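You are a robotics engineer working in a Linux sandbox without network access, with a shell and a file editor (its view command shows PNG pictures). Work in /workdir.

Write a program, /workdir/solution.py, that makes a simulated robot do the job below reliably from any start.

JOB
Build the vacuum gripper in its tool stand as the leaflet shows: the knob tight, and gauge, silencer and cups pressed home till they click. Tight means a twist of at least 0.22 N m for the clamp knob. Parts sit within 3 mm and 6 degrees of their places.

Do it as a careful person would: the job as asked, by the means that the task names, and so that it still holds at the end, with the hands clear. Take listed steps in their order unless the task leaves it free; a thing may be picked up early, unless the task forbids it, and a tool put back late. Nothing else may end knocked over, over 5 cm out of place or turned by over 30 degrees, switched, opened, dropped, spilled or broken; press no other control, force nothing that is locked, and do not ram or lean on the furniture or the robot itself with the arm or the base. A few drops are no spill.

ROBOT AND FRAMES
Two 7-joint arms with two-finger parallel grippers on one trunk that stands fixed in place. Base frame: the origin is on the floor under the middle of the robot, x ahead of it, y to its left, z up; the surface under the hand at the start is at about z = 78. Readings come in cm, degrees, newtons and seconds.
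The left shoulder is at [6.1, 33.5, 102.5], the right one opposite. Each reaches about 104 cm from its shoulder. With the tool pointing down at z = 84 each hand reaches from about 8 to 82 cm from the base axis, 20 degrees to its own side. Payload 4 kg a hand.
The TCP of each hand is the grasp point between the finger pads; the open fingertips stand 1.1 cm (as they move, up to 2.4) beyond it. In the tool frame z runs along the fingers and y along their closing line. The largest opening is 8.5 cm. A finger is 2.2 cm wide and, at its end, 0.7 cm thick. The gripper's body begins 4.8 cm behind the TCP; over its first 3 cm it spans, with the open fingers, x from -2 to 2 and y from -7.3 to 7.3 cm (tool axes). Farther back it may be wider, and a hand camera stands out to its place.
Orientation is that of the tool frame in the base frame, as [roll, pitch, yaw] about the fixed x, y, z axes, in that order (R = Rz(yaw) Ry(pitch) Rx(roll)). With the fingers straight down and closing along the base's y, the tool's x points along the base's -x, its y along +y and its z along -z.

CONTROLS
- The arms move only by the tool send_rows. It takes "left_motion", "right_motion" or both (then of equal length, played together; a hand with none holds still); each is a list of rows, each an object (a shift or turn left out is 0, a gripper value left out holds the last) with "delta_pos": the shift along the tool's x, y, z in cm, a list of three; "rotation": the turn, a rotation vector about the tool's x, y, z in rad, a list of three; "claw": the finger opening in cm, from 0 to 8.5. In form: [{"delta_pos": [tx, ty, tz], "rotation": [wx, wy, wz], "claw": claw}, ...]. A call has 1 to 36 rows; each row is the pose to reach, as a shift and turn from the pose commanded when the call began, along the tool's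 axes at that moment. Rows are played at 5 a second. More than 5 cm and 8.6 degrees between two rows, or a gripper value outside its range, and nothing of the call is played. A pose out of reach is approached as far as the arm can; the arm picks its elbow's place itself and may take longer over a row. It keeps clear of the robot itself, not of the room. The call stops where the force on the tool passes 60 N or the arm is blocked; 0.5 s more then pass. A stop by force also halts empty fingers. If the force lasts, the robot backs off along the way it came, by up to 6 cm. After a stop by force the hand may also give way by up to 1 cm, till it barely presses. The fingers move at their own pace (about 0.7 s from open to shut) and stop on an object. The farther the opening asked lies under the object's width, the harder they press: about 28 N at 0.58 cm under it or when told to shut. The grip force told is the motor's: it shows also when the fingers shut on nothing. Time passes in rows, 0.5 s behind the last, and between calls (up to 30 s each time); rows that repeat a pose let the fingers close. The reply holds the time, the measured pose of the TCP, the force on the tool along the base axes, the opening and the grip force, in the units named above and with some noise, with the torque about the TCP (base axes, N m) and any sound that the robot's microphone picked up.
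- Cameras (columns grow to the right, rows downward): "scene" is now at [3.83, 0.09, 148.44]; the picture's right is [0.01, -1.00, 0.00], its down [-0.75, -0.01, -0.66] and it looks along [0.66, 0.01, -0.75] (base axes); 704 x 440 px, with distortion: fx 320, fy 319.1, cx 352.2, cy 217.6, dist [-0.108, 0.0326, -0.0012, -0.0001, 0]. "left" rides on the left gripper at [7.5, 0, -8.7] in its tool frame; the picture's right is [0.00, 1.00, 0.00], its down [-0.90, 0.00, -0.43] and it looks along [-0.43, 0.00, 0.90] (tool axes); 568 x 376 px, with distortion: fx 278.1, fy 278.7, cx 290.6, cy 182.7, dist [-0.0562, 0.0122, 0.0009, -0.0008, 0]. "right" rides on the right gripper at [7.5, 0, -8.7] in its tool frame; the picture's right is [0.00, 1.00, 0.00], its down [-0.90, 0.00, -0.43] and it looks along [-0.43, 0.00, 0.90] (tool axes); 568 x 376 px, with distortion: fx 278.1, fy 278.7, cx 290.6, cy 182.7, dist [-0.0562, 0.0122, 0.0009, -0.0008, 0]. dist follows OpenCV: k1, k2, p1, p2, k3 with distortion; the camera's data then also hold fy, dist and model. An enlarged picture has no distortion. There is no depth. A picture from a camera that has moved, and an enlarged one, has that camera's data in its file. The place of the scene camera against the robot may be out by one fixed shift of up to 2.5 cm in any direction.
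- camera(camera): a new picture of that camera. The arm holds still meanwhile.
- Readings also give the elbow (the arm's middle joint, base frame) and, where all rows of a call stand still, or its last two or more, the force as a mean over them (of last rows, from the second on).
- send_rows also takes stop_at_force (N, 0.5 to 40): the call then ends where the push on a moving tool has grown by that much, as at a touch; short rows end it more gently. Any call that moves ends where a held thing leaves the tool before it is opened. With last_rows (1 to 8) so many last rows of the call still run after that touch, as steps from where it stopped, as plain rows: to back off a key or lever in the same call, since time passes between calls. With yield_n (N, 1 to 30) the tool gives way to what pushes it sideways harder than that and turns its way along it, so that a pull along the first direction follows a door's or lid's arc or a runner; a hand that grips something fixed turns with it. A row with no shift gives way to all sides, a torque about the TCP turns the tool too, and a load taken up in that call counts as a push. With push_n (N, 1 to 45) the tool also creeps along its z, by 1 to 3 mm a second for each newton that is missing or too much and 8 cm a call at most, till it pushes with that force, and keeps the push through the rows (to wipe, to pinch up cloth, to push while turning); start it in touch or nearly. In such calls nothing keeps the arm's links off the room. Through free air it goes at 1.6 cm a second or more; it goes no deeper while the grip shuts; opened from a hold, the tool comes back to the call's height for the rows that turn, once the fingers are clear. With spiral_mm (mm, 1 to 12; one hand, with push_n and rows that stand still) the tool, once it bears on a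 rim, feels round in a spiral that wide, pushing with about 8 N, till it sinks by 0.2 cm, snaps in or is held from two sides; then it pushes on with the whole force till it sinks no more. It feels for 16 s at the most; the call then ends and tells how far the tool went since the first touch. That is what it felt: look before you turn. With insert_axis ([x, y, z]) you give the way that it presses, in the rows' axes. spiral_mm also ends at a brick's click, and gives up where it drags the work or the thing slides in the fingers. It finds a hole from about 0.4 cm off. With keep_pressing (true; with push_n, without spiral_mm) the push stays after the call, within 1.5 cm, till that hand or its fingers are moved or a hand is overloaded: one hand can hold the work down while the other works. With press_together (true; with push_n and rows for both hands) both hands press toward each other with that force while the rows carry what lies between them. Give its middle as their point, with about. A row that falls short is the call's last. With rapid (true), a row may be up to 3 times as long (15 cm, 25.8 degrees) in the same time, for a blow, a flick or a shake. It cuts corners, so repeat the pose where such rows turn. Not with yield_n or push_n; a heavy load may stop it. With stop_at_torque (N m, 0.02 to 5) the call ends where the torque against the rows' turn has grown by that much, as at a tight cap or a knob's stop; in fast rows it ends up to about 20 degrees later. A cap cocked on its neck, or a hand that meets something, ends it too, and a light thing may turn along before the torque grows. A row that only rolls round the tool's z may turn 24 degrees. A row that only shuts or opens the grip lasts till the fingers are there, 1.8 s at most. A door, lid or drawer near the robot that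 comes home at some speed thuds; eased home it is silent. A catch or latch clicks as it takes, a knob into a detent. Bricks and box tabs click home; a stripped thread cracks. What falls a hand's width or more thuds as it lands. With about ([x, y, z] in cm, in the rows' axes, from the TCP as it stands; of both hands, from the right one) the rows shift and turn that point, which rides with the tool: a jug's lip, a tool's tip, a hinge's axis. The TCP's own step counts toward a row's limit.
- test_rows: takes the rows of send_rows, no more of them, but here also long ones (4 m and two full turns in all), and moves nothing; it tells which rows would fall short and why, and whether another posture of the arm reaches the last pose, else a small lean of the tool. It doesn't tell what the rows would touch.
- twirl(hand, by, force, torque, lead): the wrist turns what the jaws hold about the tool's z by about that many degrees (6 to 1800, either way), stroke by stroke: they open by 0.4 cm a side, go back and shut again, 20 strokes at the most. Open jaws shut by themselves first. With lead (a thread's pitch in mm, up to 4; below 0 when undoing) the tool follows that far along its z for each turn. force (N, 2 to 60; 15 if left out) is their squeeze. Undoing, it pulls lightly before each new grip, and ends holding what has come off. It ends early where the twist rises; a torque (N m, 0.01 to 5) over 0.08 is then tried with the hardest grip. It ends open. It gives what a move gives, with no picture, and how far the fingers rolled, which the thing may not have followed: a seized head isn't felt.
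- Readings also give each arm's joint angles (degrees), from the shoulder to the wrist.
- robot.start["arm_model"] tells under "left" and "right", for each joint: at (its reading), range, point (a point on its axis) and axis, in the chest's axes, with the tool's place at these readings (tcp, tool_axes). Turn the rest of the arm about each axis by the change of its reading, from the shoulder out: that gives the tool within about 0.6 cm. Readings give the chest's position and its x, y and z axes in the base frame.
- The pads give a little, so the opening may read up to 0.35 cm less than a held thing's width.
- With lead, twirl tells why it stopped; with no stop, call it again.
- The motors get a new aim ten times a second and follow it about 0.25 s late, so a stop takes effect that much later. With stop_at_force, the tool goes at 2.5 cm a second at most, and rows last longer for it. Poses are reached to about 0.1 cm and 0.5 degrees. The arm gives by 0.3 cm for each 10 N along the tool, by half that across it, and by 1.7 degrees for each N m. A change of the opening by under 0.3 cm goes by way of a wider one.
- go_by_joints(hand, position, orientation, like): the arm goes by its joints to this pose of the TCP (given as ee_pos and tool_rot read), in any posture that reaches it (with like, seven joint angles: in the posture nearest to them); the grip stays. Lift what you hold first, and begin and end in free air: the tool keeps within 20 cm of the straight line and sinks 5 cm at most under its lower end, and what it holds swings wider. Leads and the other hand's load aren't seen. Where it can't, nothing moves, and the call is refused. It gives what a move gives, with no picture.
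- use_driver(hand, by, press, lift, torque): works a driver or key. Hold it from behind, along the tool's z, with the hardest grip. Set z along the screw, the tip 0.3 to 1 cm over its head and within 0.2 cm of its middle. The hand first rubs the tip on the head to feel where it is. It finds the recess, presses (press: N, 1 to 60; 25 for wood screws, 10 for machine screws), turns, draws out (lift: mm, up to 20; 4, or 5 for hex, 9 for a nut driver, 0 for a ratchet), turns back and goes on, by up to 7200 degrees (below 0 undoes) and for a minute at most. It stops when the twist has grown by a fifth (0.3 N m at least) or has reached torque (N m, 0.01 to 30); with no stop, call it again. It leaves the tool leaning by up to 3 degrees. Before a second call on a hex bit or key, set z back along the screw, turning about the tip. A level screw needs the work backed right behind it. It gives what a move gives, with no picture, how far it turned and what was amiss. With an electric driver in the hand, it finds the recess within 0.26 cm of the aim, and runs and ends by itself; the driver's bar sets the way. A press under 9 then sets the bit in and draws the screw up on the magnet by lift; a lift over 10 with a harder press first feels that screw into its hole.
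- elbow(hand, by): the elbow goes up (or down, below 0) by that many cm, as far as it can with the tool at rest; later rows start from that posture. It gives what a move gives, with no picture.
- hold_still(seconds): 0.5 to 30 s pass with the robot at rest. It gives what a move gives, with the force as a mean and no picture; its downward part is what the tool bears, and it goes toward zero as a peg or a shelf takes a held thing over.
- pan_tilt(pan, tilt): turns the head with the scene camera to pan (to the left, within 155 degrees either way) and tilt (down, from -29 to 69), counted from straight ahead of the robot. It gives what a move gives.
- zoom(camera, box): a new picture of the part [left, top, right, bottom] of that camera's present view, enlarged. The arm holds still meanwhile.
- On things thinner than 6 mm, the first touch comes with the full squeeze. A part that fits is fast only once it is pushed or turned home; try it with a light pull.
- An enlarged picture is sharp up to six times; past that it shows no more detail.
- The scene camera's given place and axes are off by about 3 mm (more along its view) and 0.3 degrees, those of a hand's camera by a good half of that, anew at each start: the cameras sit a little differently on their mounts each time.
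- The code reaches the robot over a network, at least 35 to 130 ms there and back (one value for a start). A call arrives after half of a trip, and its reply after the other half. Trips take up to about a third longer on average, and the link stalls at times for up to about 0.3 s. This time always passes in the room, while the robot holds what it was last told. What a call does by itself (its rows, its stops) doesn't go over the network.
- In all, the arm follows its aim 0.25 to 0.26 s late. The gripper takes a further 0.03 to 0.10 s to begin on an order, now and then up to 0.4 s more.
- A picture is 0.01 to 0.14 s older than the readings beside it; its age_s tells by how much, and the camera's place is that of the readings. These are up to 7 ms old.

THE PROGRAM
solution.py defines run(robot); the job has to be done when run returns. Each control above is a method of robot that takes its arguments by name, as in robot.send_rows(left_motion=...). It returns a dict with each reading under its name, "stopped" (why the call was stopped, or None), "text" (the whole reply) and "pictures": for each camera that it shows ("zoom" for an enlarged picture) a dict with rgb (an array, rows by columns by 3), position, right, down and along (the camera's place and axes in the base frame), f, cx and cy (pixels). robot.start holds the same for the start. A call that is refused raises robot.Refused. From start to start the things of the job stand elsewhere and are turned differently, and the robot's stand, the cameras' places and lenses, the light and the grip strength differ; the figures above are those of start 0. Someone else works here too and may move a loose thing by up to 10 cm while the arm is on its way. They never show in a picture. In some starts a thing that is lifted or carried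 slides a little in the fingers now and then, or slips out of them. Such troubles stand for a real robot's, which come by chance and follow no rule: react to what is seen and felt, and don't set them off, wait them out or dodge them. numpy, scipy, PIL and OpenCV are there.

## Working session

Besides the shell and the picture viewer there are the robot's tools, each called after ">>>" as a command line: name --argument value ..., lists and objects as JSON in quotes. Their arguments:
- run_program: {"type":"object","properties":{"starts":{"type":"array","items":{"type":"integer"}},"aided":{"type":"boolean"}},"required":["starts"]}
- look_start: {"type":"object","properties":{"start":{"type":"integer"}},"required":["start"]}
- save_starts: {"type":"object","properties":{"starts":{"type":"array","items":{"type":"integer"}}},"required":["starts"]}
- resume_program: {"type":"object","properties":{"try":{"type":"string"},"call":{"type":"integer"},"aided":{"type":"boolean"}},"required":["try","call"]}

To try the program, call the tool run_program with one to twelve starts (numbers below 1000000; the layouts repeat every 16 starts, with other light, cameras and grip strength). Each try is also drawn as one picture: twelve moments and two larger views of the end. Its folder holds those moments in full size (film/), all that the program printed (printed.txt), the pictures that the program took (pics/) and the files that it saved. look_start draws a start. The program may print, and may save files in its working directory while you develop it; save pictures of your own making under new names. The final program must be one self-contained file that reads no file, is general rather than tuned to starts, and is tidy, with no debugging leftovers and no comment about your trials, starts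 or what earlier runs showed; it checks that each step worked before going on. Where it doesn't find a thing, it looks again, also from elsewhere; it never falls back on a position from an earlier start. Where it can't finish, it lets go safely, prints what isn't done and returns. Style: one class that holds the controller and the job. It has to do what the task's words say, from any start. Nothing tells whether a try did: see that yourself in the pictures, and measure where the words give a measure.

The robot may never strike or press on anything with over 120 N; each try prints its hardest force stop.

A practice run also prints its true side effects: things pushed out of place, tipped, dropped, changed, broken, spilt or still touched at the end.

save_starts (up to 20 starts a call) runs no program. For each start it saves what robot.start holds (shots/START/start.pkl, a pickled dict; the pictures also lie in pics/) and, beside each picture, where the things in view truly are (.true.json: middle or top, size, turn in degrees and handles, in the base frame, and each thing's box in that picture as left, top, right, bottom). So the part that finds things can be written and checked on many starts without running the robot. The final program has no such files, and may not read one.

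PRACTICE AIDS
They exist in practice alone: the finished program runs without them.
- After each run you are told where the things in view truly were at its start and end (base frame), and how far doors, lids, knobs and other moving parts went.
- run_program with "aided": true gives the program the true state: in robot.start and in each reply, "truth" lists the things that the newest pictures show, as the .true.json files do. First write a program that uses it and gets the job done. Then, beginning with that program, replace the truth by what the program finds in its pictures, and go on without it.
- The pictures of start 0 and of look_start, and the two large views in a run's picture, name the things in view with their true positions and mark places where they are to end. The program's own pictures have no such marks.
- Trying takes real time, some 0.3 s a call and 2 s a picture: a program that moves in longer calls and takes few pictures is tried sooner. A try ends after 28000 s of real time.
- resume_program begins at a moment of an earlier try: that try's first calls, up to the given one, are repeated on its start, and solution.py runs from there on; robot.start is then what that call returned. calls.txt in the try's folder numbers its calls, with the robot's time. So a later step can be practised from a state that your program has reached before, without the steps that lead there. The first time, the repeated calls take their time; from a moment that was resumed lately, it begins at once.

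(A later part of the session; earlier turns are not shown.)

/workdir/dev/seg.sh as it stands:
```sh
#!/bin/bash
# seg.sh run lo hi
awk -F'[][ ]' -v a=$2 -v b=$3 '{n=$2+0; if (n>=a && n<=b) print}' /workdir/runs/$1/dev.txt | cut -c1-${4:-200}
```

View /tmp/s.png

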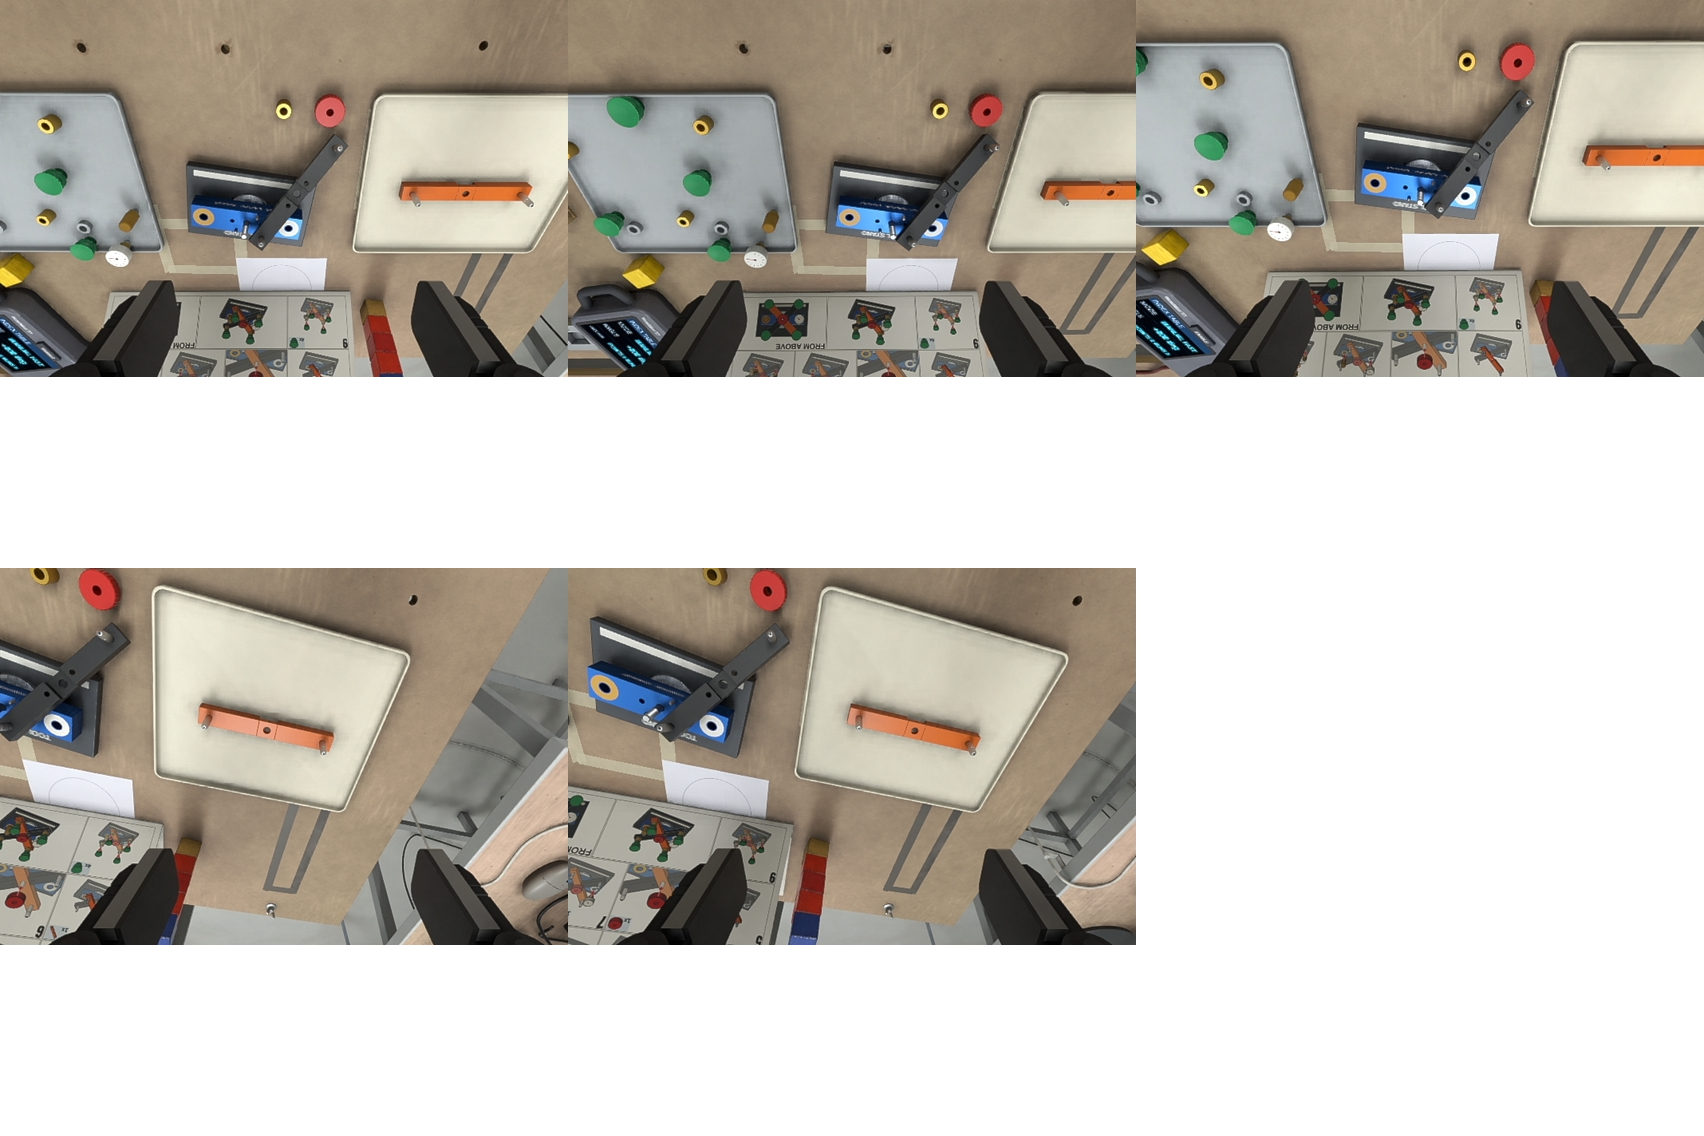

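```bash
cd /workdir; dev/seg.sh 029_start185 355 440 170 | grep -v elbow; dev/seg.sh 029_start178 168 190 170; grep -h -B3 -A6 "slipped" runs/022_start150/dev.txt | cut -c1-170; cat dev/p4_stereo.py
```

```text
[357 849s]   locate silencer [69.93 15.33 81.75] y-76.5 t0.0 moved [ 0.03 -0.    0.17] m0.78 c0.94
[357 849s]   host block [-0.02  0.02  0.  ] [ 0.   0.  -0.1] 0.95
[357 849s]   seat error [ 0.02 -0.05  0.17] y-165.0 t0.0
[357 849s] The silencer is in its place.
[357 849s] plan sleeve left c2.6 hold(0, 0, 1.0) take [55.6 22.3 80.7] y165 lean[0. 0.] -> seat [64.7  4.7 86.8] y180 lean[0. 0.] (10.0s)
[362 864s]   locate sleeve [55.54 22.27 78.  ] y0.0 t0.0 moved [-0.03 -0.02  0.08] m0.96 c0.97
[362 864s] plan sleeve left c2.6 hold(0, 0, 1.0) take [55.5 22.3 80.8] y150 lean[ 0. -0.] -> seat [64.7  4.7 86.8] y165 lean[0. 0.] (3.9s)
[370 880s]   grip [-0.01  0.01 -0.  ] [ 0.  0. -0.] [0.91] w 1.77 28.8
[370 880s]   host orange [ 0.02 -0.04  0.  ] [0.  0.  0.8] 0.92
[372 884s]   insert True err [-0.03 -0.17 -0.08] F [-1.5 -1.5  7.8] calls 2
[373 886s]   STRAIGHTEN orange 2.6 F [-1.5 -1.5  7.8] [0.8 0.9 3.7] went [-0.17  0.21  0.02]
[378 890s]   locate sleeve [64.75  4.65 84.01] y13.0 t0.0 moved [ 0.25 -0.21  0.04] m0.91 c0.27
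[378 890s]   host orange [0. 0. 0.] [ 0.  0. -0.] 0.33
[378 890s]   seat error [-0.04  0.32  0.04] y150.1 t0.0
[378 890s] Trouble: the spacer sleeve is not seen in its place.
[399 956s] recovered sleeve [65.  5.] t0 1.00; cup [60.  7.] t0 1.78; sleeve [ 71. -22.] t0 1.76; sleeve [61. -8.] t0 1.73; cup [53. 14.] t0 1.69; sleeve [80.  6.] t0 1.6
[399 956s] plan sleeve left c3.1 hold(0, 0, 1.0) take [61.  -7.7 81.2] y30 lean[ 0. -0.] -> seat [65.  15.1 86.8] y103 lean[0. 0.] (20.2s)
[404 992s]   locate sleeve [60.96 -7.63 78.47] y0.2 t0.0 moved [-0.06  0.02  0.08] m0.98 c0.56
[404 992s] plan sleeve left c2.9 hold(0, 0, 1.0) take [61.  -7.6 81.3] y30 lean[-0. -0.] -> seat [65.  15.1 86.8] y178 lean[0. 0.] (4.2s)
[412 1011s]   grip [-0.04  0.01 -0.01] [ 0. -0. -0.] [0.95] w 1.8 28.8
[412 1011s]   host black [0.   0.09 0.  ] [0.  0.  0.8] 0.82
[414 1016s]   insert True err [0.01 0.02 0.  ] F [0. 0. 1.] calls 2
[419 1020s]   locate sleeve [64.84 14.93 84.03] y148.7 t0.0 moved [0.03 0.01 0.06] m0.90 c0.43
[419 1020s]   host black [ 0.02 -0.    0.  ] [0. 0. 0.] 0.81
[419 1020s]   seat error [-0.03 -0.03  0.06] y15.0 t0.0
[419 1020s] The spacer sleeve is in its place.
[419 1020s] plan sleeve left c12.6 hold(0, 0, 1.0) take [79.4  6.1 80.9] y180 lean[  0. -15.] -> seat [74.6 14.4 86.8] y-152 lean[  7. -13.] (18.4s)
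[424 1044s]   locate sleeve [79.79  6.12 77.96] y0.0 t0.0 moved [-0.07  0.06 -0.08] m0.88 c0.90
[424 1044s] plan sleeve left c11.6 hold(0, 0, 1.0) take [79.3  6.  80.8] y-165 lean[  4. -14.] -> seat [74.7 15.  86.8] y133 lean[-11. -10.] (2.9s)
[432 1060s]   grip [-0.01  0.01 -0.01] [0.  0.  0.1] [0.88] w 1.79 28.8
[432 1060s]   host orange [0.04 0.02 0.  ] [0.  0.  1.6] 0.95
[434 1064s]   insert True err [ 0.16 -0.04 -0.13] F [0.3 0.  5.6] calls 2
[435 1066s]   STRAIGHTEN orange 1.6 F [0.3 0.  5.6] [-1.5 -0.1  2.6] went [ 0.1  -0.1   0.03]
[440 1071s]   locate sleeve [75.07 14.68 84.01] y-62.1 t0.0 moved [0.02 0.05 0.04] m0.89 c0.40
[440 1071s]   host orange [-0.   -0.05  0.  ] [0.  0.  0.1] 0.95
[440 1071s]   seat error [-0.05  0.04  0.04] y74.9 t0.0
[440 1071s] The spacer sleeve is in its place.
[440 1071s] plan sleeve left c13.4 hold(0, 0, 1.0) take [64.5  4.9 86.8] y118 lean[0. 0.] -> seat [64.5  4.9 86.8] y118 lean[0. 0.] (13.4s)
[168 287s]   locate orange [67.28 25.78 78.38] y3.7 t0.0 moved [ 0.03 -0.03 -0.02] m0.89 c0.80
[168 287s] plan orange left c14.1 hold(-2.8, 0, 0.9) take [64.6 25.8 81.3] y-176 lean[-5.  5.] -> seat [64.6  6.1 85.5] y-134 lean[-4.  3.] (1.2s)
[173 296s] Trouble: the orange cross arm slipped out of the fingers.
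[181 308s] recovered cup [53. 16.] t0 1.73; sleeve [ 60. -22.] t0 1.73; knob [56. -2.] t0 1.72; sleeve [77. 16.] t0 1.72; sleeve [58. -9.] t0 1.70; gauge [ 53. -18.] t0 1
[181 308s] plan orange left c7.7 hold(4.3, 0, 0.9) take [71.5 26.  81. ] y-176 lean[-0. -1.] -> seat [69.5 11.1 85.2] y-134 lean[0. 0.] (0.3s)
[187 326s]   locate orange [67.33 25.65 78.47] y3.9 t0.1 moved [ 0.05 -0.02  0.12] m0.91 c0.80
[187 326s] plan orange left c7.0 hold(4.3, 0, 0.9) take [71.6 25.9 81.1] y-176 lean[-0. -0.] -> seat [69.5 11.1 85.2] y-134 lean[0. 0.] (0.4s)
[353 898s]   locate sleeve [ 50.51 -33.67  78.45] y-0.0 t2.0 moved [-0.24  0.18  0.07] m0.82 c0.77
[353 898s] plan sleeve right c12.8 hold(0, 0, 1.0) take [ 50.9 -33.6  81.4] y-180 lean[-1. -8.] -> seat [68.4  7.8 86.9] y-150 lean[ 5. -9.] (6.5s)
[360 913s] send_rows {} -> stopped in row 7 (right hand): the held thing left the tool; the commanded pose is now the {}
[360 915s] Trouble: the spacer sleeve slipped out of the fingers.
[367 926s] recovered cup [ 58. -14.] t0 1.74; cup [ 76. -19.] t0 1.59; cup [77. -4.] t0 1.57; cup [ 69. -30.] t0 1.47; sleeve [ 50. -34.] t0 1.24
[367 926s] plan sleeve right c15.3 hold(0, 0, 1.0) take [ 51.1 -34.5  81.2] y180 lean[-0. 10.] -> seat [67.8  6.7 86.8] y75 lean[10. -3.] (11.2s)
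[372 965s]   locate sleeve [ 50.29 -34.39  78.46] y-0.1 t1.8 moved [0.11 0.11 0.05] m0.78 c0.76
[372 965s] plan sleeve right c13.7 hold(0, 0, 1.0) take [ 50.7 -34.3  81.4] y-180 lean[-1. -8.] -> seat [68.4  7.8 86.9] y-150 lean[ 5. -9.] (9.7s)
[380 988s]   grip [-0.05  0.02 -0.01] [0.  0.  0.4] [0.87] w 1.79 38.5
[380 988s]   host orange [0.04 0.1  0.  ] [ 0.   0.  -0.1] 0.87
def rays_of(view, pixels):
    """The directions in which the camera sees these pixels."""
    return np.concatenate([(pixels - view.centre) / view.f, np.ones_like(pixels[..., :1])], -1) @ view.pose[:3, :3].T


def on_level(view, pixels, z):
    """The points at height z that the camera sees at these pixels."""
    rays = rays_of(view, np.asarray(pixels, float))
    return view.pose[:3, 3] + rays * ((z - view.pose[2, 3]) / np.minimum(rays[..., 2], -0.1))[..., None]


def free_pixels(view):
    """1 where the view shows no part of the hand and is not at its border, else 0."""
    coarse = np.stack(np.meshgrid(*[np.arange(0, s, 4.0) for s in view.size]), -1)
    (model, tool), = view.blockers
    eye = carry(inverse(tool), view.pose[:3, 3])
    covered = hidden(model, eye, eye + 30 * rays_of(view, coarse.reshape(-1, 2)) @ tool[:3, :3], 0.3)
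    free = cv2.resize(1 - covered.reshape(coarse.shape[:2]).astype(np.float32), tuple(view.size)) > 0.99
    return cv2.erode(free.astype(np.float32), np.ones((5, 5)), borderValue=0)


def relief(first, others, floor):
    """Points in space on the edges that the first view shows, found by sweeping a level plane upward
    till the other views agree with it."""
    def smooth(image):
        return cv2.GaussianBlur(image, (0, 0), 2.0)

    def detail(view):
        log = np.log(view.image + 20)
        fine = log - cv2.GaussianBlur(log, (0, 0), 2.5)
        return np.dstack([fine / np.sqrt(smooth((fine ** 2).sum(2)) + 0.01 ** 2)[..., None], view.free])

    own, details = detail(first), [detail(view) for view in others]
    above = first.pose[2, 3] - floor
    base = max(np.linalg.norm(view.pose[:3, 3] - first.pose[:3, 3]) for view in others)
    heights = first.pose[2, 3] - 1 / np.arange(1 / (above + 1.5), 1 / (0.5 * above), 1 / (first.f * base))
    box = np.array([[0, 0], [1, 0], [1, 0.5], [0, 0.5]]) * first.size
    textured = (smooth((own[..., :3] ** 2).sum(2)) > 0.7) & (first.free > 0)
    textured &= cv2.Canny(*[np.int16(16 * s) for s in first.slopes], 16 * (2 + first.grain), 16 * (3 + first.grain)) > 0
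    costs = np.ones((len(heights), textured.sum()), np.float32)
    for cost, z in zip(costs, heights):
        total, count = 0.1, 0.1
        for view, image in zip(others, details):
            warp = cv2.getPerspectiveTransform(*np.float32([project(view, on_level(first, box, z)), box]))
            error = cv2.warpPerspective(image, warp, tuple(first.size)) - own
            valid = error[..., 3][textured] > -0.01
            total += valid * smooth(cv2.transform(error * error, np.ones((1, 4))))[textured]
            count += valid
        cost[:] = np.where(count > 2, total / count, 1 if z > floor + 7 else total / count + 0.05)
    best = costs[1:-1].argmin(0) + 1
    low, mid, high = [np.take_along_axis(costs, (best + i)[None], 0)[0] for i in (-1, 0, 1)]
    rival = np.where(np.abs(np.arange(len(heights))[:, None] - best) > 3, costs, 9).min(0)
    z = np.interp(best + (low - high) / np.maximum(2 * (low + high - 2 * mid), 1e-6), np.arange(len(heights)), heights)
    sure = (mid < 0.28) & (rival > 2 * mid + 0.05)
    points = on_level(first, np.argwhere(textured)[sure, ::-1], z[sure])
    return points[cKDTree(points).query_ball_point(points, 1.0, return_length=True) > 9]


def off_rim(tray, points):
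    """How far the points are outside of the middle of the tray's wall, seen from above."""
    return (np.abs(carry(inverse(tray), points)[:, :2]) - TRAY_HALF).max(1)


def rim_of(tray):
    """Points along the inner and the outer edge of the tray's rim."""
    halves = [TRAY_HALF + side * TRAY_WALL / 2 for side in (-1, 1)]
    quarters = [np.linspace(start, half, 50) for half in halves for start in np.diag(half)]
    flat = np.vstack([np.vstack(quarters) * (x, y) for x in (-1, 1) for y in (-1, 1)])
    return carry(tray, np.c_[flat, np.full(len(flat), TRAY_HEIGHT)])


def trays_among(points, floor):
    """The poses of the trays whose rims show among the points."""
    def tray(terms):
        return pose((*terms[:2], floor), (0, 0, terms[2]))

    low = points[np.abs(points[:, 2] - floor - TRAY_HEIGHT) < 0.5]
    cells, patch = corners(np.arange(20, 100, 1 / 3), np.arange(-70, 70, 1 / 3), (0,)), np.arange(-56, 57) / 3
    away = cKDTree(low[:, :2]).query(cells[:, :2], distance_upper_bound=1.5)[0].reshape(240, 420)
    near, patch, scores, found = np.exp(-(away / 0.4) ** 2), corners(patch, patch, (0,)), [], []
    for yaw in range(0, 180, 2):
        outline = (np.abs(off_rim(spin(yaw), patch)) < 1 / 6).reshape(113, 113)
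        scores.append(cv2.filter2D(np.float32(near), -1, outline / outline.sum(), borderType=cv2.BORDER_CONSTANT))
    scores = np.reshape(scores, (90, -1))
    while scores.max() > 0.62:
        half_yaw, cell = np.unravel_index(scores.argmax(), scores.shape)
        start = np.r_[cells[cell, :2], 2 * half_yaw]
        rim = low[np.abs(off_rim(tray(start), low)) < 0.8]
        found.append(tray(least_squares(lambda terms: off_rim(tray(terms), rim), start, loss='cauchy', f_scale=0.2).x))
        scores[:, np.linalg.norm(cells - cells[cell], axis=1) < 20] = 0
    return found
```

```bash
cd /workdir; ls; ls dev | head -100; wc -l dev/p*.py
```

```text
dev
mont.py
pics
runs
shots
solution.py
start0
base0.py
cache
devlog.py
e1.py
e10.py
e2.py
e3.py
e4.py
e5.py
e6.py
e7.py
e8.py
e9.py
ed.py
ex.py
lv.py
lying.pkl
mk.sh
mkst.py
old
p0_head.py
p1_shapes.py
p2_parts.py
p2b_table.py
p3_fit.py
p4_stereo.py
p4b_find.py
p5_arm.py
p6_class.py
rep.sh
seg.sh
stop_after_survey.py
stop_at_trouble.py
t1.py
t10.py
t11.py
t12.py
t13.py
t14.py
t15.py
t16.py
t17.py
t18.py
t19.py
t2.py
t20.py
t21.py
t22.py
t23.py
t24.py
t25.py
t26.py
t27.py
t28.py
t29.py
t3.py
t30.py
t31.py
t32.py
t33.py
t34.py
t35.py
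t36.py
t37.py
t38.py
t39.py
t4.py
t40.py
t41.py
t42.py
t43.py
t44.py
t45.py
t46.py
t47.py
t48.py
t49.py
t5.py
t6.py
t7.py
t8.py
t9.py
util.py
   85 dev/p0_head.py
  132 dev/p1_shapes.py
   84 dev/p2_parts.py
   57 dev/p2b_table.py
  149 dev/p3_fit.py
   93 dev/p4_stereo.py
  245 dev/p4b_find.py
  124 dev/p5_arm.py
  806 dev/p6_class.py
 1775 total
BATCH of 12 FAILED (10x 'simulator could not run', 1 oom): all run at once in this sandbox -> use <=4-5 starts per call; keep compute gaps short. starts used: 112,114-116,118-120,122-125,127 (124 built)
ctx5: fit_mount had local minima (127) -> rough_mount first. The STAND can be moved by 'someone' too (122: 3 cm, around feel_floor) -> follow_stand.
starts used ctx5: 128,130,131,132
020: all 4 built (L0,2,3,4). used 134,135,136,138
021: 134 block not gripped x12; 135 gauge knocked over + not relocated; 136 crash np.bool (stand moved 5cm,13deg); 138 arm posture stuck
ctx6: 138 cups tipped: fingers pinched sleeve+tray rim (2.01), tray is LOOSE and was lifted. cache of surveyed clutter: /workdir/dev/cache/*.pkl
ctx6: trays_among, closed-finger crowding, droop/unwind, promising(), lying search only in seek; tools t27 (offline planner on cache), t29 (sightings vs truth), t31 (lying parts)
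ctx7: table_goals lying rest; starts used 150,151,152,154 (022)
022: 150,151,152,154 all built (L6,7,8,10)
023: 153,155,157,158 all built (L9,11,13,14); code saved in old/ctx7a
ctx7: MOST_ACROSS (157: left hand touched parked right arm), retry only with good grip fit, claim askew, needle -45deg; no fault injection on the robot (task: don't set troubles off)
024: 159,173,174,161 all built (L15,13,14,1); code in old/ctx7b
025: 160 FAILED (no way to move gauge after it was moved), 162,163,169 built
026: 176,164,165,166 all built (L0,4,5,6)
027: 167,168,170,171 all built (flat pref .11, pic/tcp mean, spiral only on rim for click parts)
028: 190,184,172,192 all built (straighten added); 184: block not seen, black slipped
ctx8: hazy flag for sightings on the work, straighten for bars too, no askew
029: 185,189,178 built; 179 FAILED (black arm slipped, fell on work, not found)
```

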